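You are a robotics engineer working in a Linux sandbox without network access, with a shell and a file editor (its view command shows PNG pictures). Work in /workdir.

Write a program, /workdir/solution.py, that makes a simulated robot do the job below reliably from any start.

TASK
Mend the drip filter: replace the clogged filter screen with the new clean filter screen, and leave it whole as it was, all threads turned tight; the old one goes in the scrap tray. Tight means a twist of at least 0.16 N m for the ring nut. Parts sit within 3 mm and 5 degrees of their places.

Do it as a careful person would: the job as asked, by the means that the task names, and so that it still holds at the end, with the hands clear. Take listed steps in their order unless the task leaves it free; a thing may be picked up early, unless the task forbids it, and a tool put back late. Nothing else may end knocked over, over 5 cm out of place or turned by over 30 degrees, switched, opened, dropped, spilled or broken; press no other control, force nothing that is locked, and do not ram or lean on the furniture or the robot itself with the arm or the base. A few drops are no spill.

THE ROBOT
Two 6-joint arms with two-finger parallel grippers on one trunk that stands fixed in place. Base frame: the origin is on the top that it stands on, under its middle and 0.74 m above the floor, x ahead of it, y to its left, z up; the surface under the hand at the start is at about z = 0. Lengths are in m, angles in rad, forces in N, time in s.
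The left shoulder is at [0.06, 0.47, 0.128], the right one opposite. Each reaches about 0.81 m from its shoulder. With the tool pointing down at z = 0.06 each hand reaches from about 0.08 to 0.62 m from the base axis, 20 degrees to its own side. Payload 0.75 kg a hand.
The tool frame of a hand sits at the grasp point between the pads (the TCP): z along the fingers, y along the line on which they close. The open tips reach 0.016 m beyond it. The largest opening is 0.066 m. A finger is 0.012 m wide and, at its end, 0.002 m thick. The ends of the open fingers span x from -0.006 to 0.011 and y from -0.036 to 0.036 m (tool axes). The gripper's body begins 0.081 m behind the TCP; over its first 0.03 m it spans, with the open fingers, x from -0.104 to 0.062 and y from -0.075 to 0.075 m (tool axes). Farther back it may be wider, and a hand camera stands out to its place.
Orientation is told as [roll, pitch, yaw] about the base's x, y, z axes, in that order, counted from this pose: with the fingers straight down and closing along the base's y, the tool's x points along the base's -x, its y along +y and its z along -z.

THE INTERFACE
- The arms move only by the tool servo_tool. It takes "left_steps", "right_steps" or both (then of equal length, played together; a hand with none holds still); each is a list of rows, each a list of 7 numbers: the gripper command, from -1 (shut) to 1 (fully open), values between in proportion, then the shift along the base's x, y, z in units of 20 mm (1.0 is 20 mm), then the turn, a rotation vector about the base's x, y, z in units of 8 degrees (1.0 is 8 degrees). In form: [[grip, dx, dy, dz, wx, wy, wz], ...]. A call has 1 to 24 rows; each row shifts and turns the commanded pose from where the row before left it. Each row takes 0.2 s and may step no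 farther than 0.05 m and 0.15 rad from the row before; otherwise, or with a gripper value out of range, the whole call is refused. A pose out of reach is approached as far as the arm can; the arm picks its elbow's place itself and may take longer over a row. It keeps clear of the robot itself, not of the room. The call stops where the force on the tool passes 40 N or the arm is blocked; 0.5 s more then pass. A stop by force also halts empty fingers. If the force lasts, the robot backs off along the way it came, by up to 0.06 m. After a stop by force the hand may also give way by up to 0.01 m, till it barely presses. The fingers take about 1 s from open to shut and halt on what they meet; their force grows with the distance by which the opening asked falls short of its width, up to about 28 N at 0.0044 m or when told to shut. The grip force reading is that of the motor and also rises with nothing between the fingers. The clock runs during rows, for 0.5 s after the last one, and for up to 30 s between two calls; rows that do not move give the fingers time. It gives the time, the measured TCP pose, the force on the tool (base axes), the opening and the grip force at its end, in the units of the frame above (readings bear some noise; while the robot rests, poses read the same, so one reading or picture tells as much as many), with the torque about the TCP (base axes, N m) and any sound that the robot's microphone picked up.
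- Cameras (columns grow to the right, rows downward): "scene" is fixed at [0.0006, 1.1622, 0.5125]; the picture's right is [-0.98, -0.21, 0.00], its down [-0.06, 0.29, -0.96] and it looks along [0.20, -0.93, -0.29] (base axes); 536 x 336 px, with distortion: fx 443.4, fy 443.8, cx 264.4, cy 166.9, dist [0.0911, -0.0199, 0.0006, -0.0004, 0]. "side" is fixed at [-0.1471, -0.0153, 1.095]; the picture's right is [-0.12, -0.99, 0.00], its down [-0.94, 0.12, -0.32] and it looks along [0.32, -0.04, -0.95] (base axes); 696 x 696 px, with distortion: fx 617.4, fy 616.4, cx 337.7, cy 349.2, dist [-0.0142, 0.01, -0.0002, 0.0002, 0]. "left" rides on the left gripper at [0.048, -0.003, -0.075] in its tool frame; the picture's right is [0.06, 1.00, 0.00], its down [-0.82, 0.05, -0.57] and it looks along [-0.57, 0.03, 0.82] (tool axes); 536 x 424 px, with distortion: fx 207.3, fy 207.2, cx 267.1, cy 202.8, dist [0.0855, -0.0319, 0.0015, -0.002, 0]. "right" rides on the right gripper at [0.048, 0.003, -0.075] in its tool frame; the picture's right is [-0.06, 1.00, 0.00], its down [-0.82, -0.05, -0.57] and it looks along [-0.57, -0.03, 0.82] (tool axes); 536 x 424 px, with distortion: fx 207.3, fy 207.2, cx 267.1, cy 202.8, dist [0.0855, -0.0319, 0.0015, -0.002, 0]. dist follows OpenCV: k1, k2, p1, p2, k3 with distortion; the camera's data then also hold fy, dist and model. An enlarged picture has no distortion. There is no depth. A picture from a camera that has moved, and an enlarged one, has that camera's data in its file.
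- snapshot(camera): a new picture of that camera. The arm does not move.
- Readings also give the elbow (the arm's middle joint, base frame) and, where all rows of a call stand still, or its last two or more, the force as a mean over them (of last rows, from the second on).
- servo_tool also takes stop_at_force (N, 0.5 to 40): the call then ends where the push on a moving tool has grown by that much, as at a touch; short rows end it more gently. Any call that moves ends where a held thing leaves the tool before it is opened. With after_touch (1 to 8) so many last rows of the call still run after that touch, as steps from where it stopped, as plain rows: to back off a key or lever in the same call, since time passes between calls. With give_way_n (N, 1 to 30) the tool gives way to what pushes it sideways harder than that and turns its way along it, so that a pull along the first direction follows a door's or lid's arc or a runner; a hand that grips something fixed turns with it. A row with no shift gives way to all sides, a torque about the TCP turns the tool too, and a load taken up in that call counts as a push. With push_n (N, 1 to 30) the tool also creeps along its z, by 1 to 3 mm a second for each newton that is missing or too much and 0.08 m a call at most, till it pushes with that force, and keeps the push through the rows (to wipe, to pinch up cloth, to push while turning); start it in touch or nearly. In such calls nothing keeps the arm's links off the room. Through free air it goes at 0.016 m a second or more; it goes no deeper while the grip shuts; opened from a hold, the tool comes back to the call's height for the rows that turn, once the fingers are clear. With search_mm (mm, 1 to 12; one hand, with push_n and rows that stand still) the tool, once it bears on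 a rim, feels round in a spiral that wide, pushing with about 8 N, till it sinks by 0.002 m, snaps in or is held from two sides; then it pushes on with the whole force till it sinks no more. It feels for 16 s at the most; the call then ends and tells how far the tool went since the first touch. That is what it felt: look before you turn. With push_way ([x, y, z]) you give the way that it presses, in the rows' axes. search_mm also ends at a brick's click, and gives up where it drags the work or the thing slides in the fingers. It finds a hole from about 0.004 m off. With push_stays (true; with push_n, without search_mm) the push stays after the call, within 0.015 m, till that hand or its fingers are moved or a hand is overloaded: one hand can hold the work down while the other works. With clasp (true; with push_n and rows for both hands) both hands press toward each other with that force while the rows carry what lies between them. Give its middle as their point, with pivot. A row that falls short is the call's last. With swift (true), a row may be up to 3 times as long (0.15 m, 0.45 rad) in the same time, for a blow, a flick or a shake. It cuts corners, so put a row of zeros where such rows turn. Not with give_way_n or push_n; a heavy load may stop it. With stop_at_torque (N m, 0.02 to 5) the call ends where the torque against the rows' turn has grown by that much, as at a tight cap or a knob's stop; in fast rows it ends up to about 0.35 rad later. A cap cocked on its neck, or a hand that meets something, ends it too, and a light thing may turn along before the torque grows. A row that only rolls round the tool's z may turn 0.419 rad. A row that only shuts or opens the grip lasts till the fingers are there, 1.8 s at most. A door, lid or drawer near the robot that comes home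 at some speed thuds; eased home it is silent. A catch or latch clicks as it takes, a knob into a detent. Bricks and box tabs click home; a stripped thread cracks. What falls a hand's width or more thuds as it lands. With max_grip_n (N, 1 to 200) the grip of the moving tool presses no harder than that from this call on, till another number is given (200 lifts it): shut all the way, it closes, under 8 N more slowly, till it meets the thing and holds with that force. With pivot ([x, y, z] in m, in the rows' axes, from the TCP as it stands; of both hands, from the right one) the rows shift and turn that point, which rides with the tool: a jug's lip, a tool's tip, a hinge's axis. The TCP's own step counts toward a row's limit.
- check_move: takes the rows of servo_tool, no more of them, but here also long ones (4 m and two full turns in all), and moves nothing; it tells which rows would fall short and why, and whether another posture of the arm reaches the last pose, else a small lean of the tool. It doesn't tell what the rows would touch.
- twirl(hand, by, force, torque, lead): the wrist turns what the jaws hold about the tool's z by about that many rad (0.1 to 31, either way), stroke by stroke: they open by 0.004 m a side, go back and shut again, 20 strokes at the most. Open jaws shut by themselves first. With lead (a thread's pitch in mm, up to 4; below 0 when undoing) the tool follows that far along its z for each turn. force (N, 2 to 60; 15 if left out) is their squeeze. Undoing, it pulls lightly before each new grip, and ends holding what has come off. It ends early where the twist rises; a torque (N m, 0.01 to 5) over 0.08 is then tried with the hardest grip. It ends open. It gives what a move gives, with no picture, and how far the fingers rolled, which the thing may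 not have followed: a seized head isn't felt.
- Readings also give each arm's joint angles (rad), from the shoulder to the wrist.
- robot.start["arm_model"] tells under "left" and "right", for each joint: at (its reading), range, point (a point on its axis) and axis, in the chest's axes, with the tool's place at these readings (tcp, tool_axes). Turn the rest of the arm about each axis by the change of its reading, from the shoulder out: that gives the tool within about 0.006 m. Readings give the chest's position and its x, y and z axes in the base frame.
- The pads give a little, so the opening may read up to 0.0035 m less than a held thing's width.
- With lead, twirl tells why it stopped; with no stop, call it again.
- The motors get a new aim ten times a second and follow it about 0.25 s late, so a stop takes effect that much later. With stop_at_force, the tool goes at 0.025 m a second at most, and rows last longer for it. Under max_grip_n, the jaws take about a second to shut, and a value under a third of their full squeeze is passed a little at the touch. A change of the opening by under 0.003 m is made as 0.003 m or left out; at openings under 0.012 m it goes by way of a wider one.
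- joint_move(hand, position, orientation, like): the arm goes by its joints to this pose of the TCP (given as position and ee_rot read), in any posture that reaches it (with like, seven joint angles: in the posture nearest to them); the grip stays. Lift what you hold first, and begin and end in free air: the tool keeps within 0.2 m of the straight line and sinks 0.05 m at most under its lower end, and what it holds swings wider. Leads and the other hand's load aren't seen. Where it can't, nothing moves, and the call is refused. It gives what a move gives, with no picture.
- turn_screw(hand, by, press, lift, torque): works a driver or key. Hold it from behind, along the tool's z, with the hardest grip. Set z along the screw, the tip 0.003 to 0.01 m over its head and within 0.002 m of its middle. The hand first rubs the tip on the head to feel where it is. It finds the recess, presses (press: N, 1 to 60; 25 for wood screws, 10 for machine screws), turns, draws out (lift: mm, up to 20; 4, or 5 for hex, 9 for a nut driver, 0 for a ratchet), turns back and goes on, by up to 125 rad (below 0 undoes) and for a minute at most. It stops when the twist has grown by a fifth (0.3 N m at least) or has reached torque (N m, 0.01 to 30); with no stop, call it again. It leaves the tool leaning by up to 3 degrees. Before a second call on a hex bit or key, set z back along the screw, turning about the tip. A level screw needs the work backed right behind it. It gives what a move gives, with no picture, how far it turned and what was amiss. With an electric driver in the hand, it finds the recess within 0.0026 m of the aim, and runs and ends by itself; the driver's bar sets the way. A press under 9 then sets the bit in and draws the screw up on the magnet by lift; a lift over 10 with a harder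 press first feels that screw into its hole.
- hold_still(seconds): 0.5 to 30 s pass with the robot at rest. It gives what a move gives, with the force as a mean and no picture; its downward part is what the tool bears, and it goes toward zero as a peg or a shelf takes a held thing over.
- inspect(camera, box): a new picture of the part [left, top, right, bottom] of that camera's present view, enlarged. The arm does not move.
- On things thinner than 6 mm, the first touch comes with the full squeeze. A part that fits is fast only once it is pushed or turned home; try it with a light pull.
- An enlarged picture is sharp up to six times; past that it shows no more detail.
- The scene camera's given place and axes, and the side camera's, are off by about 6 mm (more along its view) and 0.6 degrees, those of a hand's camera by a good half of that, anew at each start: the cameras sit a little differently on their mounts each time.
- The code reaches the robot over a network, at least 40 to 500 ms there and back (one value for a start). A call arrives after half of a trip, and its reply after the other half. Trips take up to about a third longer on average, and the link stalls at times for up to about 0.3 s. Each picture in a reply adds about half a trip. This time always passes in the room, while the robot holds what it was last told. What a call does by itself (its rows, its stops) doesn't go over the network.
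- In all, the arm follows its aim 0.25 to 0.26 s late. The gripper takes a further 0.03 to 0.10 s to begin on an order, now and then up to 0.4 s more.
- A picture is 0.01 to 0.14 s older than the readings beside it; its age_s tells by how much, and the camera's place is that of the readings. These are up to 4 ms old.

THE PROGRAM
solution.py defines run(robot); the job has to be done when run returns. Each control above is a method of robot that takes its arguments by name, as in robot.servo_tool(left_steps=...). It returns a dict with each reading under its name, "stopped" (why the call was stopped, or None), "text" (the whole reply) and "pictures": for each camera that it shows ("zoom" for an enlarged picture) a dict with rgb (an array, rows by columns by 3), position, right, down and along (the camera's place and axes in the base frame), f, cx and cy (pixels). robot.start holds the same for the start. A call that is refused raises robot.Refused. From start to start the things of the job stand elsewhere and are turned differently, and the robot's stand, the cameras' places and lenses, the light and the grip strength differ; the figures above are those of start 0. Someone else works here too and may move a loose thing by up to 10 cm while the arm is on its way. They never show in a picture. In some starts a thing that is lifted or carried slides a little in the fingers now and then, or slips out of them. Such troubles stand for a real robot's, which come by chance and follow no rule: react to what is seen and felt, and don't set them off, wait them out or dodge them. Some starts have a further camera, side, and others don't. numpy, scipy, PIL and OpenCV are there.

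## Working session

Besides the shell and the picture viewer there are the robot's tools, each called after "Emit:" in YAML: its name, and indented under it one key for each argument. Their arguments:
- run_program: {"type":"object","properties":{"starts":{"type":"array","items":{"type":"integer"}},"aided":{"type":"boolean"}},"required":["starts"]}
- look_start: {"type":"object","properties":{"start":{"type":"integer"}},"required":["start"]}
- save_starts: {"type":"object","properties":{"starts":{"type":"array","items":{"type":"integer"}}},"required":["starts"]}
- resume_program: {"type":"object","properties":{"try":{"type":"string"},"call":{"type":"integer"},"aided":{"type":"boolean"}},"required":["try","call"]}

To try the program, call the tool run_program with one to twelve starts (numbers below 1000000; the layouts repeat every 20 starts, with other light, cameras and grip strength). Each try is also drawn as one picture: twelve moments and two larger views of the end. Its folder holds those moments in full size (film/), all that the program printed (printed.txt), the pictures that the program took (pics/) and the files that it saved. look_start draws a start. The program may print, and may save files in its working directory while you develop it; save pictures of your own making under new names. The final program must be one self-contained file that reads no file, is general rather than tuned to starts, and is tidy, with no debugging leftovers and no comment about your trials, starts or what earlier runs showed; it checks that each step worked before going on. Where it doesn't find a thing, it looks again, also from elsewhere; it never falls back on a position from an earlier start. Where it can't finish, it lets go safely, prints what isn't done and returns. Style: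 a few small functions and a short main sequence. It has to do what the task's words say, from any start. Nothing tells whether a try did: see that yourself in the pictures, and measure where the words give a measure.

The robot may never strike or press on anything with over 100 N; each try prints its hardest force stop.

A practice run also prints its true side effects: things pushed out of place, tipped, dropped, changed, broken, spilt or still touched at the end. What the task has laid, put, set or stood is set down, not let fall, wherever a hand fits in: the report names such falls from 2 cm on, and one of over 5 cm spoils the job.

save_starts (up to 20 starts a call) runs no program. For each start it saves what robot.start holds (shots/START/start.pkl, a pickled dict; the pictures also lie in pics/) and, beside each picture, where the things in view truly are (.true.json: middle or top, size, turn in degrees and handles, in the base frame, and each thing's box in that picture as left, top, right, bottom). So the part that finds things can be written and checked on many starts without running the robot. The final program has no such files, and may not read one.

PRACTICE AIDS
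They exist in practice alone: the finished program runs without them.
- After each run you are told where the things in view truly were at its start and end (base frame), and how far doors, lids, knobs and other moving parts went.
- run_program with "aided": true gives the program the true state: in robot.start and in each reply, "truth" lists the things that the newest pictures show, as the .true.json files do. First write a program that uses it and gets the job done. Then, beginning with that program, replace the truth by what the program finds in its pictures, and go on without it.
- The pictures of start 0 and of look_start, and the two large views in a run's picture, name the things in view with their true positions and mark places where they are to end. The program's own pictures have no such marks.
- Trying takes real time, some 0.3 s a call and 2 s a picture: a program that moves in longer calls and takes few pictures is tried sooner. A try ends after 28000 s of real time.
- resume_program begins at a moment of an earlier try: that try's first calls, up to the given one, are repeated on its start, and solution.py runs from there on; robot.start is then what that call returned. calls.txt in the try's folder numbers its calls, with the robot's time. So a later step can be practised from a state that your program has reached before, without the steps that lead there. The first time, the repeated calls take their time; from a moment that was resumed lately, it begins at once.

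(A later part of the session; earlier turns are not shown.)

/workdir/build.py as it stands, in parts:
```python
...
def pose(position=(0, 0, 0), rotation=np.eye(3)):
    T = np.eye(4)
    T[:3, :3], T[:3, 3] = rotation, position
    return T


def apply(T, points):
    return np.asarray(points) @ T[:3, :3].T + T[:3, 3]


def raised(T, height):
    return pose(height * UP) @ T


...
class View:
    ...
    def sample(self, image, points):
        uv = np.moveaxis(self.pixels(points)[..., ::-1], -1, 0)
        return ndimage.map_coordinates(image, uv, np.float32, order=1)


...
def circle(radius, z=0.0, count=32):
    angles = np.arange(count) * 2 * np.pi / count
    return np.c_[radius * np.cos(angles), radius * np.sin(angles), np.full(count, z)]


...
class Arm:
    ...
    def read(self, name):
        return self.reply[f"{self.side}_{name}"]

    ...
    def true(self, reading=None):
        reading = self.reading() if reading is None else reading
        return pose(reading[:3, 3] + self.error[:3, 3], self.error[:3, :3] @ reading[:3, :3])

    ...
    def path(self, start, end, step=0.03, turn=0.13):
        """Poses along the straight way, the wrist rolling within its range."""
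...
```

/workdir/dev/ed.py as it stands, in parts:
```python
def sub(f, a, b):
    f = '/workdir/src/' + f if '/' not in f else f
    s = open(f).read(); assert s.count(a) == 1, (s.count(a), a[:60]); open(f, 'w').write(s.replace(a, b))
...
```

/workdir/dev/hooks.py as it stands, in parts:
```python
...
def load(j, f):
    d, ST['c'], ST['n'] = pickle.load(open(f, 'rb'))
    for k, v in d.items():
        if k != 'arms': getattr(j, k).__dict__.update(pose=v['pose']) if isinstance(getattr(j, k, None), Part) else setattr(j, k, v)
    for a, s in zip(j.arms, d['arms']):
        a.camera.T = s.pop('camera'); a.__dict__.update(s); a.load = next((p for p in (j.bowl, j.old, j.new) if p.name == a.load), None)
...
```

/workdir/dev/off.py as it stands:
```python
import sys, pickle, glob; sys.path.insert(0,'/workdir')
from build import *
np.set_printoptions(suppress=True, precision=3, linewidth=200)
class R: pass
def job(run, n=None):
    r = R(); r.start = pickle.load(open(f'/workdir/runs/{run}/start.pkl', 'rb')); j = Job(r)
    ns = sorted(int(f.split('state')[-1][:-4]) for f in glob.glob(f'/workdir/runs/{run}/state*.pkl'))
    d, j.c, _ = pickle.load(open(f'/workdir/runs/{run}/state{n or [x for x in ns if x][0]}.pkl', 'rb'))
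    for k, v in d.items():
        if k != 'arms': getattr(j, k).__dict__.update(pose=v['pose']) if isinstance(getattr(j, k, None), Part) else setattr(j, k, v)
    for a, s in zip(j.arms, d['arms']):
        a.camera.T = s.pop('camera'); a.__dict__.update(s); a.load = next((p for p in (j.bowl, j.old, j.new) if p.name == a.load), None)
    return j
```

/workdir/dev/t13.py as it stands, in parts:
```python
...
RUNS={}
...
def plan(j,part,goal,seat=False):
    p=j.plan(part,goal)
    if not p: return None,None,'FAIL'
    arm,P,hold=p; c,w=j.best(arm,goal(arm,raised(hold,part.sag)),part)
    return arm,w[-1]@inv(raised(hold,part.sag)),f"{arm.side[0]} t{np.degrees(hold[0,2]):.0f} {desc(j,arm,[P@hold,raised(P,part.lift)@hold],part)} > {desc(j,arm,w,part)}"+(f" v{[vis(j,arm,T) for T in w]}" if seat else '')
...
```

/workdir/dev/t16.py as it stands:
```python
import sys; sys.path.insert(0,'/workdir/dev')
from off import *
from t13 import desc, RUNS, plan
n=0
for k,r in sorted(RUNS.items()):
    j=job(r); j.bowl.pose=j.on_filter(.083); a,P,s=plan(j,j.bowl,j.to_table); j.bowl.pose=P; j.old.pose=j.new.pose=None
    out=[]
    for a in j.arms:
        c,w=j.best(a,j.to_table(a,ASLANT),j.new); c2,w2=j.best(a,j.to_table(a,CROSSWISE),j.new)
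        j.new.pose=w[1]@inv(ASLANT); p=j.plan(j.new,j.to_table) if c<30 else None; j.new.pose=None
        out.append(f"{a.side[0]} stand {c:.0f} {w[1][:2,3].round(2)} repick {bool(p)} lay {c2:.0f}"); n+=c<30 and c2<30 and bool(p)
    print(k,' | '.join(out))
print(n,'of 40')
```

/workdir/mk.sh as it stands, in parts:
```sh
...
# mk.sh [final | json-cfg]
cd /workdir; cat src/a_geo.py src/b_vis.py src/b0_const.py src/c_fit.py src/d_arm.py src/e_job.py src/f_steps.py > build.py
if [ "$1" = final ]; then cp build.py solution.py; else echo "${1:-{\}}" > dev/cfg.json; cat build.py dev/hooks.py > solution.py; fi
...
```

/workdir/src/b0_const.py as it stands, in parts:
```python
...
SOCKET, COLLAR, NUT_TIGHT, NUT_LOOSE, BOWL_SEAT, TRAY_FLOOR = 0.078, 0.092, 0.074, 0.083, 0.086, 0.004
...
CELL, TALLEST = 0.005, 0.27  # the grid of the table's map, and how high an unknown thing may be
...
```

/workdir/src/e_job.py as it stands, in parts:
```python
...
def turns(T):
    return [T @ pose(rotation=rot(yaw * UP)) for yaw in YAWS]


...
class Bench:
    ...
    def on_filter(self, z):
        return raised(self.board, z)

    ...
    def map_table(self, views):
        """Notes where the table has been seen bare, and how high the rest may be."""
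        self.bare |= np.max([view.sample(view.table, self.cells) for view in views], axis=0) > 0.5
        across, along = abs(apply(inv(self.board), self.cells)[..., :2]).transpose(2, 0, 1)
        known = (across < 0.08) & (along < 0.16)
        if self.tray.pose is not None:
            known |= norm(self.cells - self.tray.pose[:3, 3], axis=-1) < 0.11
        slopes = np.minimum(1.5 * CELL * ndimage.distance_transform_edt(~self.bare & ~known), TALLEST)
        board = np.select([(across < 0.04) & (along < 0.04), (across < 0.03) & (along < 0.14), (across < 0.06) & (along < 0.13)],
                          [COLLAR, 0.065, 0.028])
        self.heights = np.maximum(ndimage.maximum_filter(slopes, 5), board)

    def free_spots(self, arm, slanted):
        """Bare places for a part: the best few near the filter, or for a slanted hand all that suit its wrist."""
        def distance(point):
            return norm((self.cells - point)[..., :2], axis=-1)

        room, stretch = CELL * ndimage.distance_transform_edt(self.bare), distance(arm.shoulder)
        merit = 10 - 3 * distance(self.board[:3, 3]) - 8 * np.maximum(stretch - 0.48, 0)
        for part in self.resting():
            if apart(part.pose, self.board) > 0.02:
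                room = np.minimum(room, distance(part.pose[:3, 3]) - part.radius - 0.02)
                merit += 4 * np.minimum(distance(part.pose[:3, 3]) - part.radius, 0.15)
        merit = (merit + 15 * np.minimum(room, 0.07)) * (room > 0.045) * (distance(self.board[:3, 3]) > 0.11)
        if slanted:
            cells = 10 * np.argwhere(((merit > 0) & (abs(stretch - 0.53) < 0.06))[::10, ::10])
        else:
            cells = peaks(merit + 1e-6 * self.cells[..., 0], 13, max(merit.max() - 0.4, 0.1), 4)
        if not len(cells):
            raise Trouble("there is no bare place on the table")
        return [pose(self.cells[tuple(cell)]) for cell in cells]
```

```bash
cd /workdir && time python3 dev/t13.py
```

```text
0 [0.22 0.05] l t6 y0 s0.79 r25 > y0 s0.51 r41 @[0.33 0.11] | l t11 y0 s0.64 r30 > y44 s0.62 r13
1 [0.32 0.  ] r t17 y29 s0.94 r26 > y0 s0.63 r46 @[ 0.21 -0.01] | l t17 y-31 s0.85 r31 > y43 s0.53 r12
2 [0.17 0.  ] l t6 y3 s0.91 r25 > y15 s0.60 r40 @[0.28 0.05] | l t11 y3 s0.78 r30 > y48 s0.60 r13
3 [0.22 0.05] l t0 y0 s0.78 r25 > y-75 s0.44 r16 @[0.1  0.06] | l t11 y0 s0.60 r30 > y46 s0.57 r13
4 [ 0.32 -0.05] r t6 y0 s0.92 r25 > y0 s0.48 r45 @[ 0.42 -0.22] | l t27 y-60 s0.78 r32 > y-46 s0.52 r11
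5 [0.17 0.05] l t0 y1 s0.72 r25 > y0 s0.40 r45 @[0.38 0.21] | l t11 y1 s0.61 r30 > y46 s0.73 r13
6 [0.27 0.1 ] l t0 y1 s0.68 r25 > y0 s0.60 r45 @[0.39 0.13] | l t11 y1 s0.47 r30 > y47 s0.54 r13
7 [0.22 0.05] l t0 y1 s0.77 r25 > y-75 s0.42 r19 @[0.11 0.06] | l t11 y1 s0.59 r30 > y47 s0.56 r13
8 [ 0.32 -0.05] r t6 y-2 s0.92 r25 > y0 s0.59 r45 @[ 0.44 -0.18] | l t22 y-32 s0.96 r31 > y42 s0.59 r11
9 [0.17 0.  ] l t6 y1 s0.90 r25 > y0 s0.59 r45 @[0.29 0.05] | l t11 y1 s0.77 r30 > y47 s0.62 r13
10 [0.17 0.05] l t6 y1 s0.69 r25 > y0 s0.53 r45 @[0.28 0.05] | l t11 y1 s0.60 r30 > y47 s0.70 r13
11 [0.27 0.  ] r t11 y14 s0.96 r25 > y60 s0.49 r28 @[0.15 0.  ] | l t11 y-16 s0.85 r30 > y44 s0.50 r13
12 [ 0.17 -0.05] r t0 y-4 s0.71 r25 > y0 s0.42 r29 @[ 0.25 -0.15] | l t17 y-34 s0.90 r31 > y40 s0.70 r12
13 [ 0.27 -0.05] r t6 y0 s0.84 r25 > y0 s0.54 r45 @[ 0.24 -0.24] | l t17 y-30 s0.96 r31 > y45 s0.59 r12
14 [0.22 0.  ] r t6 y1 s0.96 r25 > y0 s0.51 r45 @[ 0.35 -0.1 ] | l t11 y-14 s0.81 r30 > y45 s0.55 r13
15 [0.27 0.  ] r t11 y16 s0.96 r25 > y0 s0.62 r45 @[ 0.16 -0.1 ] | l t11 y1 s0.89 r30 > y46 s0.50 r13
16 [ 0.32 -0.1 ] r t6 y1 s0.78 r25 > y0 s0.61 r45 @[ 0.45 -0.19] | l t27 y-59 s0.98 r32 > y-44 s0.60 r11
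17 [0.27 0.  ] r t11 y14 s0.93 r25 > y30 s0.48 r29 @[ 0.26 -0.17] | l t11 y-1 s0.88 r30 > y44 s0.50 r13
18 [0.32 0.1 ] l t0 y-2 s0.83 r25 > y-75 s0.40 r45 @[0.21 0.11] | l t11 y-2 s0.60 r30 > y43 s0.46 r13
19 [0.32 0.  ] l t17 y-29 s0.90 r26 > y-90 s0.56 r43 @[0.21 0.02] | l t17 y-29 s0.79 r31 > y-44 s0.53 r12
real	0m30.935s
user	0m30.717s
sys	0m0.124s
```

```bash
cd /workdir && python3 - <<'E'
import json
for t in json.load(open('shots/12/pics/000_side.true.json')) if True else []:
    print(t if isinstance(t,str) else {k:v for k,v in t.items() if k!='box'})
E
cat > dev/t22.py <<'E'
import sys; sys.path.insert(0,'/workdir/dev')
from off import *
from t13 import plan, desc
import json
ALL=sorted(glob.glob('/workdir/runs/02[4-9]_*')+glob.glob('/workdir/runs/03[0-4]_*'))
def rect(p,half): return norm(np.maximum(abs(p[:2])-half,0))
for k in range(20):
  for d in [d for d in ALL if int(d.split('start')[1])%20==k][:3]:
    try: j=job(d.split('/')[-1])
    except Exception as e: continue
    if j.board is None or j.tray.pose is None or j.new.pose is None: continue
    j.bowl.pose=j.on_filter(.083); a,P,s=plan(j,j.bowl,j.to_table)
    if not a: print(k,'FAIL'); continue
    q=apply(inv(j.board),P[:3,3])
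    print(k,d[-8:],s,P[:2,3].round(3),'board gap',round(1000*(rect(q,[.05,.12])-.03)))
E
python3 dev/t22.py
```

```text
time_s
things
0 _start40 l t0 y-1 s0.82 r25 > y0 s0.58 r25 [0.33  0.095] board gap 26
0 _start60 l t6 y0 s0.79 r25 > y0 s0.51 r41 [0.33 0.11] board gap 26
0 start200 l t6 y0 s0.79 r25 > y0 s0.51 r41 [0.33 0.11] board gap 26
1 _start21 r t17 y30 s0.94 r26 > y0 s0.63 r46 [ 0.205 -0.015] board gap 37
1 _start61 r t17 y29 s0.94 r26 > y0 s0.63 r46 [ 0.205 -0.015] board gap 37
2 _start22 l t6 y3 s0.89 r25 > y15 s0.58 r45 [0.28  0.045] board gap 27
2 _start42 l t6 y3 s0.91 r25 > y15 s0.60 r40 [0.28  0.045] board gap 25
3 _start23 l t0 y0 s0.78 r25 > y-75 s0.44 r16 [0.1   0.055] board gap 35
3 start203 l t0 y0 s0.78 r25 > y-75 s0.43 r16 [0.1   0.055] board gap 34
4 _start24 r t6 y0 s0.92 r25 > y0 s0.45 r45 [ 0.415 -0.225] board gap 40
4 _start64 r t6 y0 s0.92 r25 > y0 s0.48 r45 [ 0.42 -0.22] board gap 40
4 start304 r t6 y0 s0.92 r25 > y0 s0.47 r45 [ 0.42 -0.22] board gap 41
5 _start25 l t0 y1 s0.72 r25 > y0 s0.40 r45 [0.37  0.205] board gap 130
5 _start45 l t0 y1 s0.72 r25 > y0 s0.40 r45 [0.375 0.21 ] board gap 136
5 start345 l t0 y1 s0.72 r25 > y0 s0.40 r45 [0.375 0.21 ] board gap 136
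6 _start26 l t0 y1 s0.67 r25 > y0 s0.59 r45 [0.39  0.125] board gap 41
6 _start46 l t6 y1 s0.64 r25 > y0 s0.53 r45 [0.395 0.13 ] board gap 47
6 _start66 l t0 y1 s0.68 r25 > y0 s0.60 r45 [0.39  0.125] board gap 42
7 _start27 l t0 y1 s0.77 r25 > y-75 s0.42 r19 [0.105 0.055] board gap 32
7 start347 l t0 y1 s0.78 r25 > y-75 s0.43 r19 [0.105 0.055] board gap 32
8 _start28 r t6 y-2 s0.92 r25 > y0 s0.59 r45 [ 0.44 -0.18] board gap 42
8 start208 r t6 y-1 s0.94 r25 > y0 s0.59 r45 [ 0.44 -0.18] board gap 39
9 _start29 l t6 y1 s0.89 r25 > y0 s0.59 r45 [0.285 0.045] board gap 40
9 _start49 l t6 y1 s0.90 r25 > y0 s0.59 r45 [0.285 0.045] board gap 40
10 _start30 l t0 y1 s0.71 r25 > y0 s0.57 r45 [0.28  0.045] board gap 33
10 _start50 l t6 y1 s0.69 r25 > y0 s0.53 r45 [0.28  0.045] board gap 33
11 _start31 r t11 y14 s0.96 r25 > y60 s0.49 r28 [0.15 0.  ] board gap 41
11 start211 r t11 y14 s0.96 r25 > y60 s0.49 r28 [0.15 0.  ] board gap 41
12 _start32 r t6 y-4 s0.69 r25 > y0 s0.53 r45 [ 0.225 -0.22 ] board gap 22
12 _start52 r t0 y-4 s0.71 r25 > y0 s0.42 r29 [ 0.245 -0.155] board gap 2
13 _start33 r t6 y0 s0.84 r25 > y0 s0.54 r45 [ 0.24 -0.24] board gap 44
13 start313 r t6 y0 s0.84 r25 > y0 s0.53 r45 [ 0.24  -0.235] board gap 39
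14 _start34 r t6 y17 s0.94 r25 > y0 s0.45 r45 [ 0.34 -0.13] board gap 36
14 _start54 r t6 y1 s0.96 r25 > y0 s0.51 r45 [ 0.345 -0.105] board gap 41
14 start374 r t6 y2 s0.96 r25 > y0 s0.56 r45 [ 0.345 -0.085] board gap 41
15 _start35 l t11 y-14 s0.96 r25 > y0 s0.49 r45 [0.485 0.255] board gap 180
15 _start55 r t11 y16 s0.96 r25 > y0 s0.62 r45 [ 0.155 -0.1  ] board gap 42
16 _start36 r t6 y1 s0.78 r25 > y0 s0.61 r45 [ 0.45 -0.19] board gap 46
16 start216 r t6 y1 s0.79 r25 > y0 s0.61 r45 [ 0.45 -0.19] board gap 44
17 _start37 r t11 y14 s0.93 r25 > y30 s0.48 r29 [ 0.26  -0.175] board gap 27
17 start397 r t11 y14 s0.93 r25 > y30 s0.49 r36 [ 0.265 -0.18 ] board gap 33
18 _start78 l t0 y-2 s0.83 r25 > y-75 s0.40 r45 [0.205 0.105] board gap 31
19 _start39 l t17 y-30 s0.93 r26 > y-90 s0.54 r46 [0.205 0.015] board gap 31
19 _start59 l t17 y-29 s0.91 r26 > y-90 s0.55 r26 [0.205 0.015] board gap 29
19 _start79 l t17 y-29 s0.90 r26 > y-90 s0.56 r43 [0.205 0.015] board gap 28
```

```bash
cd /workdir && python3 - <<'E'
import json
for t in json.load(open('shots/12/pics/000_side.true.json'))['things']:
    print({k:v for k,v in t.items() if k not in('box',)})
E
cat > dev/t23.py <<'E'
import sys; sys.path.insert(0,'/workdir/dev')
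from off import *
from t13 import plan
ims=[]
for r in sys.argv[1:]:
    j=job(glob.glob(f'/workdir/runs/*_start{r}')[0].split('/')[-1])
    im=np.dstack([j.bare*160]*3).astype(np.uint8); S=4
    im=cv2.resize(im,None,fx=S,fy=S,interpolation=cv2.INTER_NEAREST)
    px=lambda P:(((np.asarray(P)-j.cells[0,0])[...,1::-1]/CELL+.5)*S).round().astype(np.int32)
    cv2.polylines(im,[px(apply(j.board,[[-.05,-.12,0],[.05,-.12,0],[.05,.12,0],[-.05,.12,0]]))],True,(0,255,255))
    j.bowl.pose=j.on_filter(.083); a,P,s=plan(j,j.bowl,j.to_table)
    for Q in j.free_spots(a,False): cv2.circle(im,tuple(map(int,px(Q[:3,3]))),int(.03/CELL*S),(255,128,0))
    cv2.circle(im,tuple(map(int,px(P[:3,3]))),int(.03/CELL*S),(0,0,255),2)
    for p in (j.tray,j.new): cv2.circle(im,tuple(map(int,px(p.pose[:3,3]))),int(p.radius/CELL*S),(0,255,0))
    ims.append(im[180:700,100:780][::-1,::-1])
cv2.imwrite('/workdir/v/map.png',np.vstack([np.hstack(ims[i:i+2]) for i in range(0,len(ims),2)]))
E
python3 dev/t23.py 32 52 60 23
```

```text
{'name': 'clean filter screen', 'centre': [0.242, -0.006, 0.043], 'size': [0.024, 0.024, 0.085], 'yaw': -121.0, 'tilt': 0, 'foot_top_z': [0.0, 0.085]}
{'name': 'filter bowl', 'centre': [0.17, -0.05, 0.128], 'size': [0.047, 0.047, 0.084], 'yaw': -90.0, 'tilt': 0, 'foot_top_z': [0.086, 0.17]}
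{'name': 'ring nut', 'centre': [0.17, -0.05, 0.084], 'size': [0.059, 0.059, 0.02], 'yaw': -90.0, 'tilt': 0, 'foot_top_z': [0.074, 0.094]}
{'name': 'clogged filter screen', 'centre': [0.17, -0.05, 0.121], 'size': [0.024, 0.024, 0.085], 'yaw': -90.0, 'tilt': 0, 'foot_top_z': [0.078, 0.163]}
{'name': 'scrap tray', 'top': [0.16, 0.17, 0.004], 'size': [0.124, 0.104], 'yaw': -90.0}
{'name': 'drip filter leaflet', 'centre': [0.386, -0.11, 0.133], 'size': [0.42, 0.193, 0.265], 'yaw': -92.0, 'tilt': 0, 'foot_top_z': [0.0, 0.265]}
{'name': 'scrap tray', 'centre': [0.16, 0.17, 0.014], 'size': [0.13, 0.11, 0.028], 'yaw': -90.0, 'tilt': 0, 'foot_top_z': [0.0, 0.028]}
```

View /workdir/v/map.png

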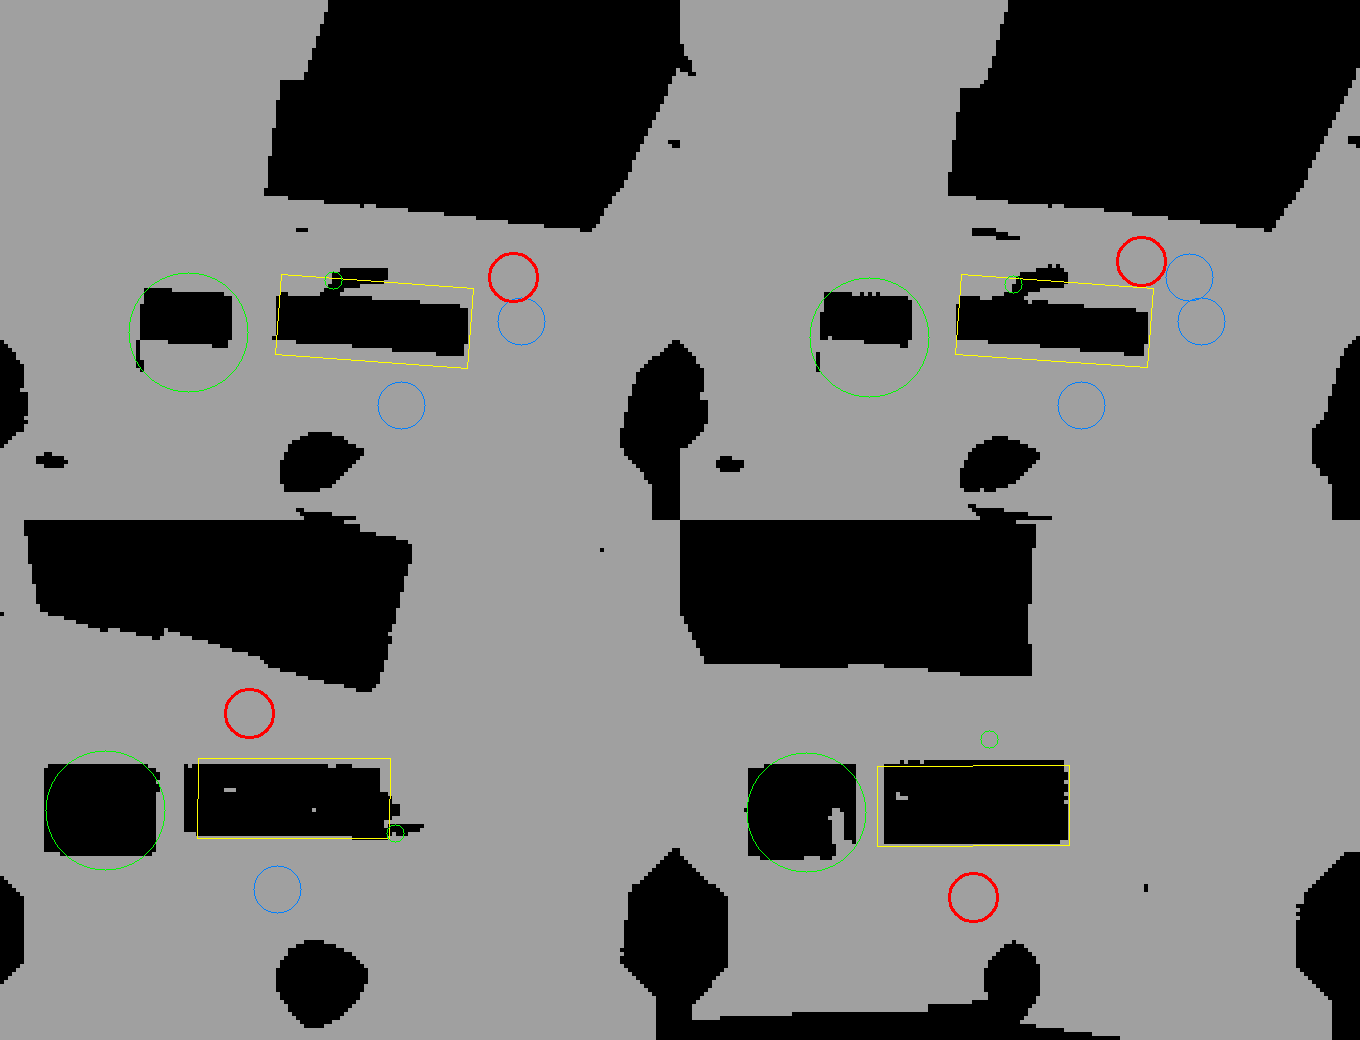

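```bash
cd /workdir && python3 - <<'E'
import sys; sys.path.insert(0,'dev')
from ed import sub
sub('src/e_job.py',"room, stretch = CELL * ndimage.distance_transform_edt(self.bare), distance(arm.shoulder)","room, stretch = CELL * ndimage.distance_transform_edt(self.bare & (self.heights == 0)), distance(arm.shoulder)")
E
cat src/a_geo.py src/b_vis.py src/b0_const.py src/c_fit.py src/d_arm.py src/e_job.py src/f_steps.py > build.py; diff build.py final_v2.py; python3 dev/t22.py
```

```text
699c699
<         room, stretch = CELL * ndimage.distance_transform_edt(self.bare & (self.heights == 0)), distance(arm.shoulder)
---
>         room, stretch = CELL * ndimage.distance_transform_edt(self.bare), distance(arm.shoulder)
0 _start40 l t0 y-1 s0.82 r25 > y0 s0.62 r25 [0.33  0.085] board gap 26
0 _start60 l t6 y0 s0.79 r25 > y0 s0.53 r40 [0.33 0.1 ] board gap 26
0 start200 l t6 y0 s0.79 r25 > y0 s0.54 r40 [0.33 0.1 ] board gap 26
1 _start21 r t17 y30 s0.94 r26 > y0 s0.46 r46 [ 0.39 -0.2 ] board gap 50
1 _start61 r t17 y29 s0.94 r26 > y0 s0.46 r46 [ 0.39 -0.2 ] board gap 50
2 _start22 l t6 y3 s0.89 r25 > y0 s0.56 r45 [0.3   0.055] board gap 47
2 _start42 l t6 y3 s0.91 r25 > y0 s0.59 r45 [0.305 0.055] board gap 51
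3 _start23 l t6 y0 s0.75 r25 > y-75 s0.41 r20 [0.085 0.09 ] board gap 49
3 start203 l t6 y0 s0.75 r25 > y-75 s0.41 r20 [0.085 0.09 ] board gap 49
4 _start24 r t6 y0 s0.92 r25 > y0 s0.39 r45 [ 0.38  -0.255] board gap 50
4 _start64 r t6 y0 s0.92 r25 > y0 s0.39 r45 [ 0.385 -0.255] board gap 52
4 start304 r t6 y0 s0.92 r25 > y0 s0.39 r45 [ 0.38  -0.255] board gap 50
5 _start25 l t0 y1 s0.72 r25 > y0 s0.39 r45 [0.375 0.22 ] board gap 139
5 _start45 l t0 y1 s0.72 r25 > y0 s0.39 r45 [0.38  0.225] board gap 145
5 start345 l t0 y1 s0.72 r25 > y0 s0.39 r45 [0.38  0.225] board gap 146
6 _start26 l t0 y1 s0.67 r25 > y0 s0.61 r45 [0.395 0.125] board gap 46
6 _start46 l t6 y1 s0.64 r25 > y0 s0.53 r45 [0.395 0.13 ] board gap 47
6 _start66 l t0 y1 s0.68 r25 > y0 s0.60 r45 [0.395 0.13 ] board gap 47
7 _start27 l t0 y1 s0.77 r25 > y-75 s0.38 r21 [0.09 0.08] board gap 46
7 start347 l t0 y1 s0.78 r25 > y-75 s0.38 r21 [0.09 0.08] board gap 46
8 _start28 r t6 y-2 s0.92 r25 > y0 s0.39 r45 [ 0.385 -0.255] board gap 48
8 start208 r t6 y-1 s0.94 r25 > y0 s0.38 r45 [ 0.39 -0.25] board gap 49
9 _start29 l t6 y1 s0.89 r25 > y0 s0.59 r45 [0.295 0.05 ] board gap 50
9 _start49 l t6 y1 s0.90 r25 > y0 s0.58 r45 [0.29 0.05] board gap 45
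10 _start30 l t0 y1 s0.71 r25 > y0 s0.56 r45 [0.295 0.055] board gap 48
10 _start50 l t6 y1 s0.69 r25 > y0 s0.52 r45 [0.295 0.055] board gap 48
11 _start31 r t11 y14 s0.96 r25 > y60 s0.49 r29 [0.145 0.   ] board gap 46
11 start211 r t11 y14 s0.96 r25 > y60 s0.49 r29 [0.145 0.   ] board gap 46
12 _start32 r t6 y-4 s0.69 r25 > y0 s0.66 r45 [ 0.17  -0.255] board gap 58
12 _start52 r t0 y-4 s0.71 r25 > y0 s0.64 r45 [ 0.17  -0.255] board gap 58
13 _start33 r t6 y0 s0.84 r25 > y0 s0.55 r45 [ 0.255 -0.255] board gap 59
13 start313 r t6 y0 s0.84 r25 > y0 s0.55 r45 [ 0.25  -0.255] board gap 59
14 _start34 r t6 y17 s0.94 r25 > y0 s0.38 r45 [ 0.335 -0.175] board gap 54
14 _start54 r t6 y1 s0.96 r25 > y0 s0.38 r45 [ 0.335 -0.17 ] board gap 50
14 start374 r t6 y2 s0.96 r25 > y0 s0.38 r45 [ 0.34 -0.17] board gap 55
15 _start35 l t11 y-14 s0.96 r25 > y0 s0.48 r45 [0.485 0.265] board gap 187
15 _start55 r t11 y16 s0.96 r25 > y0 s0.48 r45 [ 0.275 -0.21 ] board gap 59
16 _start36 r t6 y1 s0.78 r25 > y0 s0.61 r45 [ 0.45 -0.19] board gap 46
16 start216 r t6 y1 s0.79 r25 > y0 s0.61 r45 [ 0.455 -0.195] board gap 49
17 _start37 l t11 y-16 s0.95 r25 > y0 s0.62 r45 [0.14 0.01] board gap 46
17 start397 r t11 y14 s0.93 r25 > y0 s0.42 r45 [ 0.33  -0.195] board gap 49
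18 _start78 l t6 y-2 s0.78 r25 > y-60 s0.39 r45 [0.19  0.105] board gap 46
19 _start39 l t17 y-30 s0.93 r26 > y-15 s0.55 r46 [0.19 0.01] board gap 46
19 _start59 l t17 y-29 s0.91 r26 > y-15 s0.54 r46 [0.185 0.01 ] board gap 49
19 _start79 l t17 y-29 s0.90 r26 > y-15 s0.55 r46 [0.185 0.01 ] board gap 48
```

```bash
cd /workdir && cat > dev/t24.py <<'E'
import sys; sys.path.insert(0,'/workdir/dev')
from off import *
from t13 import plan, desc, RUNS
for k,r in sorted(RUNS.items()):
    j=job(r); out=[]
    j.bowl.pose=j.on_filter(.083); a,P,s=plan(j,j.bowl,j.to_table); j.bowl.pose=P
    out.append(plan(j,j.old,j.to_tray)[2]); j.old.pose=None
    def seatways(level,high,low): return lambda arm,hold:[[raised(P,high)@hold,raised(P,low)@hold] for P in turns(j.on_filter(level))]
    out.append(plan(j,j.new,seatways(SOCKET,.04,.024))[2]); j.new.pose=j.on_filter(SOCKET)
    out.append(plan(j,j.bowl,seatways(BOWL_SEAT-.012,.116,.03))[2])
    print(k,' | '.join(out))
E
python3 dev/t24.py & python3 dev/t16.py > /tmp/t16.txt; wait; tail -21 /tmp/t16.txt
```

```text
0 l t11 y0 s0.64 r30 > y44 s0.62 r13 | l t17 y-120 s0.82 r17 > y-15 s0.48 r47 | l t6 y0 s0.59 r29 > y0 s0.79 r57
1 l t17 y-31 s0.85 r31 > y43 s0.53 r12 | r t17 y60 s0.80 r23 > y29 s0.74 r47 | r t17 y0 s0.49 r35 > y29 s0.94 r58
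2 l t11 y3 s0.78 r30 > y48 s0.60 r13 | r t0 y15 s0.57 r16 > y3 s0.75 r46 | l t6 y0 s0.67 r34 > y3 s0.91 r57
3 l t11 y0 s0.60 r30 > y46 s0.57 r13 | l t0 y0 s0.71 r34 > y0 s0.57 r46 | l t6 y-75 s0.41 r16 > y0 s0.75 r57
4 l t27 y-60 s0.78 r32 > y-46 s0.52 r11 | r t0 y0 s0.49 r20 > y0 s0.77 r46 | r t6 y0 s0.39 r34 > y0 s0.92 r57
5 l t11 y1 s0.61 r30 > y46 s0.73 r13 | l t0 y-15 s0.76 r20 > y1 s0.55 r46 | l t0 y0 s0.40 r34 > y1 s0.72 r57
6 l t11 y1 s0.47 r30 > y47 s0.54 r13 | l t11 y-60 s0.92 r28 > y1 s0.47 r46 | l t0 y0 s0.68 r34 > y1 s0.68 r57
7 l t11 y1 s0.59 r30 > y47 s0.56 r13 | r t11 y15 s0.62 r34 > y31 s0.87 r46 | l t6 y-75 s0.40 r18 > y1 s0.74 r57
8 l t22 y-32 s0.96 r31 > y42 s0.59 r11 | r t0 y0 s0.64 r37 > y-2 s0.77 r46 | r t6 y0 s0.39 r34 > y-2 s0.92 r57
9 l t11 y1 s0.77 r30 > y47 s0.62 r13 | r t0 y0 s0.64 r19 > y1 s0.74 r46 | l t6 y0 s0.66 r34 > y1 s0.90 r57
10 l t11 y1 s0.60 r30 > y47 s0.70 r13 | l t6 y-60 s0.91 r24 > y1 s0.56 r46 | l t0 y0 s0.63 r34 > y1 s0.70 r57
11 l t11 y-16 s0.85 r30 > y44 s0.50 r13 | r t6 y0 s0.49 r23 > y-1 s0.83 r46 | r t11 y60 s0.54 r21 > y29 s0.93 r57
12 l t17 y-34 s0.90 r31 > y40 s0.70 r12 | r t0 y0 s0.67 r9 > y-4 s0.54 r46 | r t0 y0 s0.64 r34 > y-4 s0.71 r57
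13 l t17 y-30 s0.96 r31 > y45 s0.59 r12 | r t0 y0 s0.52 r20 > y0 s0.68 r46 | r t6 y0 s0.55 r34 > y0 s0.84 r57
14 l t11 y-14 s0.81 r30 > y45 s0.55 r13 | r t-6 y-30 s0.83 r0 > y1 s0.82 r46 | r t6 y0 s0.38 r34 > y16 s0.94 r57
15 l t11 y1 s0.89 r30 > y46 s0.50 r13 | l t6 y0 s0.59 r21 > y1 s0.84 r46 | r t11 y0 s0.48 r34 > y31 s0.94 r57
16 l t27 y-59 s0.98 r32 > y-44 s0.60 r11 | r t0 y90 s0.41 r32 > y1 s0.62 r46 | r t6 y0 s0.69 r34 > y1 s0.78 r57
17 l t11 y-1 s0.88 r30 > y44 s0.50 r13 | r t6 y0 s0.61 r28 > y-1 s0.80 r46 | r t11 y0 s0.66 r34 > y29 s0.90 r57
18 l t11 y-2 s0.60 r30 > y43 s0.46 r13 | l t17 y-60 s0.88 r35 > y13 s0.57 r47 | l t6 y-60 s0.39 r34 > y-2 s0.78 r57
19 l t17 y-29 s0.79 r31 > y-44 s0.53 r12 | r t11 y0 s0.67 r20 > y1 s0.88 r46 | l t17 y-15 s0.55 r35 > y-29 s0.90 r58
0 l stand 54 [ 0.06 -0.1 ] repick False lay 52 | r stand 3 [ 0.6  -0.25] repick True lay 2
1 l stand 3 [0.54 0.2 ] repick True lay 2 | r stand 3 [ 0.6  -0.31] repick True lay 2
2 l stand 3 [0.59 0.3 ] repick True lay 2 | r stand 3 [ 0.6  -0.36] repick True lay 2
3 l stand 54 [ 0.06 -0.1 ] repick False lay 52 | r stand 3 [ 0.59 -0.25] repick True lay 2
4 l stand 3 [0.6  0.36] repick True lay 2 | r stand 3 [ 0.6  -0.35] repick True lay 2
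5 l stand 3 [0.6  0.26] repick True lay 2 | r stand 3 [ 0.6  -0.44] repick True lay 2
6 l stand 3 [0.6  0.51] repick True lay 2 | r stand 3 [ 0.54 -0.15] repick True lay 2
7 l stand 3 [0.6  0.41] repick True lay 2 | r stand 3 [ 0.59 -0.25] repick True lay 2
8 l stand 3 [0.6  0.31] repick True lay 2 | r stand 3 [ 0.6  -0.26] repick True lay 2
9 l stand 3 [0.6  0.46] repick True lay 2 | r stand 3 [ 0.6 -0.3] repick True lay 2
10 l stand 3 [0.6  0.39] repick True lay 2 | r stand 3 [ 0.59 -0.35] repick True lay 2
11 l stand 3 [0.55 0.36] repick True lay 2 | r stand 3 [ 0.59 -0.3 ] repick True lay 2Traceback (most recent call last):
  File "/workdir/dev/t16.py", line 9, in <module>
    c,w=j.best(a,j.to_table(a,ASLANT),j.new); c2,w2=j.best(a,j.to_table(a,CROSSWISE),j.new)
                 ~~~~~~~~~~^^^^^^^^^^
  File "/workdir/build.py", line 834, in to_table
    spots = [P for spot in self.free_spots(arm, hold[2, 2] > -0.7) for P in turns(spot)]
                           ~~~~~~~~~~~~~~~^^^^^^^^^^^^^^^^^^^^^^^^
  File "/workdir/build.py", line 711, in free_spots
    raise Trouble("there is no bare place on the table")
build.Trouble: there is no bare place on the table
```

```bash
cd /workdir && cp src_v2/e_job.py src/e_job.py && cp final_v2.py build.py && python3 dev/t24.py > /tmp/t24_old.txt & cd /workdir; sleep 1; python3 dev/t16.py > /tmp/t16_old.txt 2>&1 & cd /workdir; python3 dev/t22.py > /tmp/t22_old.txt; wait
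python3 - <<'E'
import sys; sys.path.insert(0,'dev')
from ed import sub
sub('src/e_job.py',"""        self.bare |= np.max([view.sample(view.table, self.cells) for view in views], axis=0) > 0.5
        across, along = abs(apply(inv(self.board), self.cells)[..., :2]).transpose(2, 0, 1)
""","""        across, along = abs(apply(inv(self.board), self.cells)[..., :2]).transpose(2, 0, 1)
        beside_board = (across > 0.05) | (along > 0.12)
        self.bare |= beside_board & (np.max([view.sample(view.table, self.cells) for view in views], axis=0) > 0.5)
""")
s=open('dev/off.py').read()
if 'BESIDE' not in s:
    s=s.replace("    return j\n","    if os.environ.get('BESIDE') and j.board is not None:\n        a, b = abs(apply(inv(j.board), j.cells)[..., :2]).transpose(2, 0, 1); j.bare &= (a > 0.05) | (b > 0.12)\n    return j\n").replace("import sys, pickle, glob;","import sys, os, pickle, glob;")
    open('dev/off.py','w').write(s)
E
cat src/a_geo.py src/b_vis.py src/b0_const.py src/c_fit.py src/d_arm.py src/e_job.py src/f_steps.py > build.py; export BESIDE=1
python3 dev/t24.py > /tmp/t24_new.txt & python3 dev/t16.py > /tmp/t16_new.txt 2>&1 & python3 dev/t22.py > /tmp/t22_new.txt; wait
for t in t22 t24 t16; do echo == $t; diff /tmp/${t}_old.txt /tmp/${t}_new.txt | grep '^[<>]' | cut -c1-170; done; tail -1 /tmp/t16_new.txt; grep -E '^(12|14) ' /tmp/t24_new.txt
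```

```text
== t22
< 0 _start40 l t0 y-1 s0.82 r25 > y0 s0.58 r25 [0.33  0.095] board gap 26
< 0 _start60 l t6 y0 s0.79 r25 > y0 s0.51 r41 [0.33 0.11] board gap 26
< 0 start200 l t6 y0 s0.79 r25 > y0 s0.51 r41 [0.33 0.11] board gap 26
> 0 _start40 l t0 y-1 s0.82 r25 > y0 s0.62 r25 [0.33  0.085] board gap 26
> 0 _start60 l t6 y0 s0.79 r25 > y0 s0.54 r38 [0.33  0.095] board gap 26
> 0 start200 l t6 y0 s0.79 r25 > y0 s0.55 r38 [0.33  0.095] board gap 26
< 2 _start22 l t6 y3 s0.89 r25 > y15 s0.58 r45 [0.28  0.045] board gap 27
< 2 _start42 l t6 y3 s0.91 r25 > y15 s0.60 r40 [0.28  0.045] board gap 25
< 3 _start23 l t0 y0 s0.78 r25 > y-75 s0.44 r16 [0.1   0.055] board gap 35
< 3 start203 l t0 y0 s0.78 r25 > y-75 s0.43 r16 [0.1   0.055] board gap 34
> 2 _start22 l t6 y3 s0.89 r25 > y0 s0.56 r45 [0.29 0.05] board gap 37
> 2 _start42 l t6 y3 s0.91 r25 > y0 s0.59 r45 [0.295 0.05 ] board gap 41
> 3 _start23 l t0 y0 s0.78 r25 > y-75 s0.42 r15 [0.095 0.06 ] board gap 40
> 3 start203 l t0 y0 s0.78 r25 > y-75 s0.42 r15 [0.095 0.06 ] board gap 39
< 7 _start27 l t0 y1 s0.77 r25 > y-75 s0.42 r19 [0.105 0.055] board gap 32
< 7 start347 l t0 y1 s0.78 r25 > y-75 s0.43 r19 [0.105 0.055] board gap 32
> 7 _start27 l t0 y1 s0.77 r25 > y-75 s0.42 r16 [0.1   0.055] board gap 37
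> 7 start347 l t0 y1 s0.78 r25 > y-75 s0.42 r16 [0.1   0.055] board gap 37
< 10 _start30 l t0 y1 s0.71 r25 > y0 s0.57 r45 [0.28  0.045] board gap 33
< 10 _start50 l t6 y1 s0.69 r25 > y0 s0.53 r45 [0.28  0.045] board gap 33
> 10 _start30 l t0 y1 s0.71 r25 > y0 s0.56 r45 [0.285 0.05 ] board gap 38
> 10 _start50 l t6 y1 s0.69 r25 > y0 s0.52 r45 [0.285 0.05 ] board gap 38
< 12 _start32 r t6 y-4 s0.69 r25 > y0 s0.53 r45 [ 0.225 -0.22 ] board gap 22
< 12 _start52 r t0 y-4 s0.71 r25 > y0 s0.42 r29 [ 0.245 -0.155] board gap 2
> 12 _start32 r t6 y-4 s0.69 r25 > y15 s0.62 r26 [ 0.17  -0.235] board gap 38
> 12 _start52 r t0 y-4 s0.71 r25 > y15 s0.59 r23 [ 0.17  -0.235] board gap 38
< 14 _start34 r t6 y17 s0.94 r25 > y0 s0.45 r45 [ 0.34 -0.13] board gap 36
> 14 _start34 r t6 y17 s0.94 r25 > y0 s0.57 r45 [ 0.34 -0.08] board gap 36
< 17 _start37 r t11 y14 s0.93 r25 > y30 s0.48 r29 [ 0.26  -0.175] board gap 27
< 17 start397 r t11 y14 s0.93 r25 > y30 s0.49 r36 [ 0.265 -0.18 ] board gap 33
< 18 _start78 l t0 y-2 s0.83 r25 > y-75 s0.40 r45 [0.205 0.105] board gap 31
< 19 _start39 l t17 y-30 s0.93 r26 > y-90 s0.54 r46 [0.205 0.015] board gap 31
< 19 _start59 l t17 y-29 s0.91 r26 > y-90 s0.55 r26 [0.205 0.015] board gap 29
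< 19 _start79 l t17 y-29 s0.90 r26 > y-90 s0.56 r43 [0.205 0.015] board gap 28
> 17 _start37 r t6 y14 s0.99 r25 > y15 s0.45 r26 [ 0.265 -0.185] board gap 37
> 17 start397 r t11 y14 s0.93 r25 > y15 s0.47 r30 [ 0.265 -0.185] board gap 38
> 18 _start78 l t6 y-2 s0.78 r25 > y-75 s0.39 r45 [0.2   0.105] board gap 36
> 19 _start39 l t17 y-30 s0.93 r26 > y-15 s0.54 r46 [0.2   0.015] board gap 36
> 19 _start59 l t17 y-29 s0.91 r26 > y0 s0.63 r46 [0.195 0.01 ] board gap 39
> 19 _start79 l t17 y-29 s0.90 r26 > y-15 s0.54 r46 [0.195 0.01 ] board gap 38
== t24
< 0 l t11 y0 s0.64 r30 > y44 s0.62 r13 | l t17 y-120 s0.82 r17 > y-15 s0.48 r47 | l t6 y0 s0.56 r30 > y0 s0.79 r57
> 0 l t11 y0 s0.64 r30 > y44 s0.62 r13 | l t17 y-120 s0.82 r17 > y-15 s0.48 r47 | l t6 y0 s0.61 r27 > y0 s0.79 r57
< 2 l t11 y3 s0.78 r30 > y48 s0.60 r13 | r t0 y15 s0.57 r16 > y3 s0.75 r46 | l t6 y15 s0.68 r29 > y3 s0.91 r57
< 3 l t11 y0 s0.60 r30 > y46 s0.57 r13 | l t0 y0 s0.71 r34 > y0 s0.57 r46 | l t0 y-75 s0.45 r11 > y0 s0.78 r57
> 2 l t11 y3 s0.78 r30 > y48 s0.60 r13 | r t0 y15 s0.57 r16 > y3 s0.75 r46 | l t6 y0 s0.67 r34 > y3 s0.91 r57
> 3 l t11 y0 s0.60 r30 > y46 s0.57 r13 | l t0 y0 s0.71 r34 > y0 s0.57 r46 | l t0 y-75 s0.44 r11 > y0 s0.78 r57
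< 7 l t11 y1 s0.59 r30 > y47 s0.56 r13 | r t11 y15 s0.62 r34 > y31 s0.87 r46 | l t0 y-75 s0.44 r15 > y1 s0.77 r57
> 7 l t11 y1 s0.59 r30 > y47 s0.56 r13 | r t11 y15 s0.62 r34 > y31 s0.87 r46 | l t0 y-75 s0.44 r11 > y1 s0.77 r57
< 10 l t11 y1 s0.60 r30 > y47 s0.70 r13 | l t6 y-60 s0.91 r24 > y1 s0.56 r46 | l t0 y0 s0.64 r34 > y1 s0.70 r57
> 10 l t11 y1 s0.60 r30 > y47 s0.70 r13 | l t6 y-60 s0.91 r24 > y1 s0.56 r46 | l t0 y0 s0.63 r34 > y1 s0.70 r57
< 12 l t17 y-34 s0.90 r31 > y40 s0.70 r12 | r t0 y0 s0.67 r9 > y-4 s0.54 r46 | r t6 y0 s0.44 r29 > y-4 s0.69 r57
> 12 l t17 y-34 s0.90 r31 > y40 s0.70 r12 | r t0 y0 s0.67 r9 > y-4 s0.54 r46 | r t0 y30 s0.59 r34 > y-4 s0.71 r57
< 17 l t11 y-1 s0.88 r30 > y44 s0.50 r13 | r t6 y0 s0.61 r28 > y-1 s0.80 r46 | r t11 y45 s0.54 r34 > y29 s0.90 r57
< 18 l t11 y-2 s0.60 r30 > y43 s0.46 r13 | l t17 y-60 s0.88 r35 > y13 s0.57 r47 | l t0 y-75 s0.42 r34 > y-2 s0.83 r57
< 19 l t17 y-29 s0.79 r31 > y-44 s0.53 r12 | r t11 y0 s0.67 r20 > y1 s0.88 r46 | l t17 y-90 s0.59 r32 > y-29 s0.90 r58
> 17 l t11 y-1 s0.88 r30 > y44 s0.50 r13 | r t6 y0 s0.61 r28 > y-1 s0.80 r46 | r t11 y30 s0.53 r34 > y29 s0.90 r57
> 18 l t11 y-2 s0.60 r30 > y43 s0.46 r13 | l t17 y-60 s0.88 r35 > y13 s0.57 r47 | l t6 y-75 s0.39 r34 > y-2 s0.78 r57
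> 19 l t17 y-29 s0.79 r31 > y-44 s0.53 r12 | r t11 y0 s0.67 r20 > y1 s0.88 r46 | l t17 y0 s0.64 r35 > y-29 s0.90 r58
== t16
< 3 l stand 54 [ 0.15 -0.1 ] repick False lay 52 | r stand 3 [ 0.59 -0.25] repick True lay 2
> 3 l stand 54 [ 0.11 -0.1 ] repick False lay 52 | r stand 3 [ 0.59 -0.25] repick True lay 2
< 12 l stand 3 [0.59 0.25] repick True lay 2 | r stand 54 [0.11 0.05] repick False lay 52
< 13 l stand 3 [0.6  0.31] repick True lay 2 | r stand 3 [ 0.6  -0.31] repick True lay 2
< 14 l stand 3 [0.59 0.25] repick True lay 2 | r stand 3 [ 0.6  -0.36] repick True lay 2
< 15 l stand 3 [0.6  0.26] repick True lay 2 | r stand 3 [ 0.6  -0.31] repick True lay 2
< 16 l stand 3 [0.54 0.15] repick True lay 2 | r stand 3 [ 0.6  -0.36] repick True lay 2
< 17 l stand 3 [0.59 0.35] repick True lay 2 | r stand 3 [ 0.6  -0.44] repick True lay 2
< 18 l stand 3 [ 0.24 -0.05] repick True lay 2 | r stand 3 [ 0.6  -0.44] repick True lay 2
< 19 l stand 3 [0.59 0.25] repick True lay 2 | r stand 54 [0.06 0.1 ] repick False lay 52
< 36 of 40
> Traceback (most recent call last):
>   File "/workdir/dev/t16.py", line 9, in <module>
>     c,w=j.best(a,j.to_table(a,ASLANT),j.new); c2,w2=j.best(a,j.to_table(a,CROSSWISE),j.new)
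>                  ~~~~~~~~~~^^^^^^^^^^
>   File "/workdir/build.py", line 835, in to_table
>     spots = [P for spot in self.free_spots(arm, hold[2, 2] > -0.7) for P in turns(spot)]
>                            ~~~~~~~~~~~~~~~^^^^^^^^^^^^^^^^^^^^^^^^
>   File "/workdir/build.py", line 712, in free_spots
>     raise Trouble("there is no bare place on the table")
> build.Trouble: there is no bare place on the table
build.Trouble: there is no bare place on the table
12 l t17 y-34 s0.90 r31 > y40 s0.70 r12 | r t0 y0 s0.67 r9 > y-4 s0.54 r46 | r t0 y30 s0.59 r34 > y-4 s0.71 r57
14 l t11 y-14 s0.81 r30 > y45 s0.55 r13 | r t-6 y-30 s0.83 r0 > y1 s0.82 r46 | r t6 y0 s0.57 r34 > y16 s0.94 r57
```

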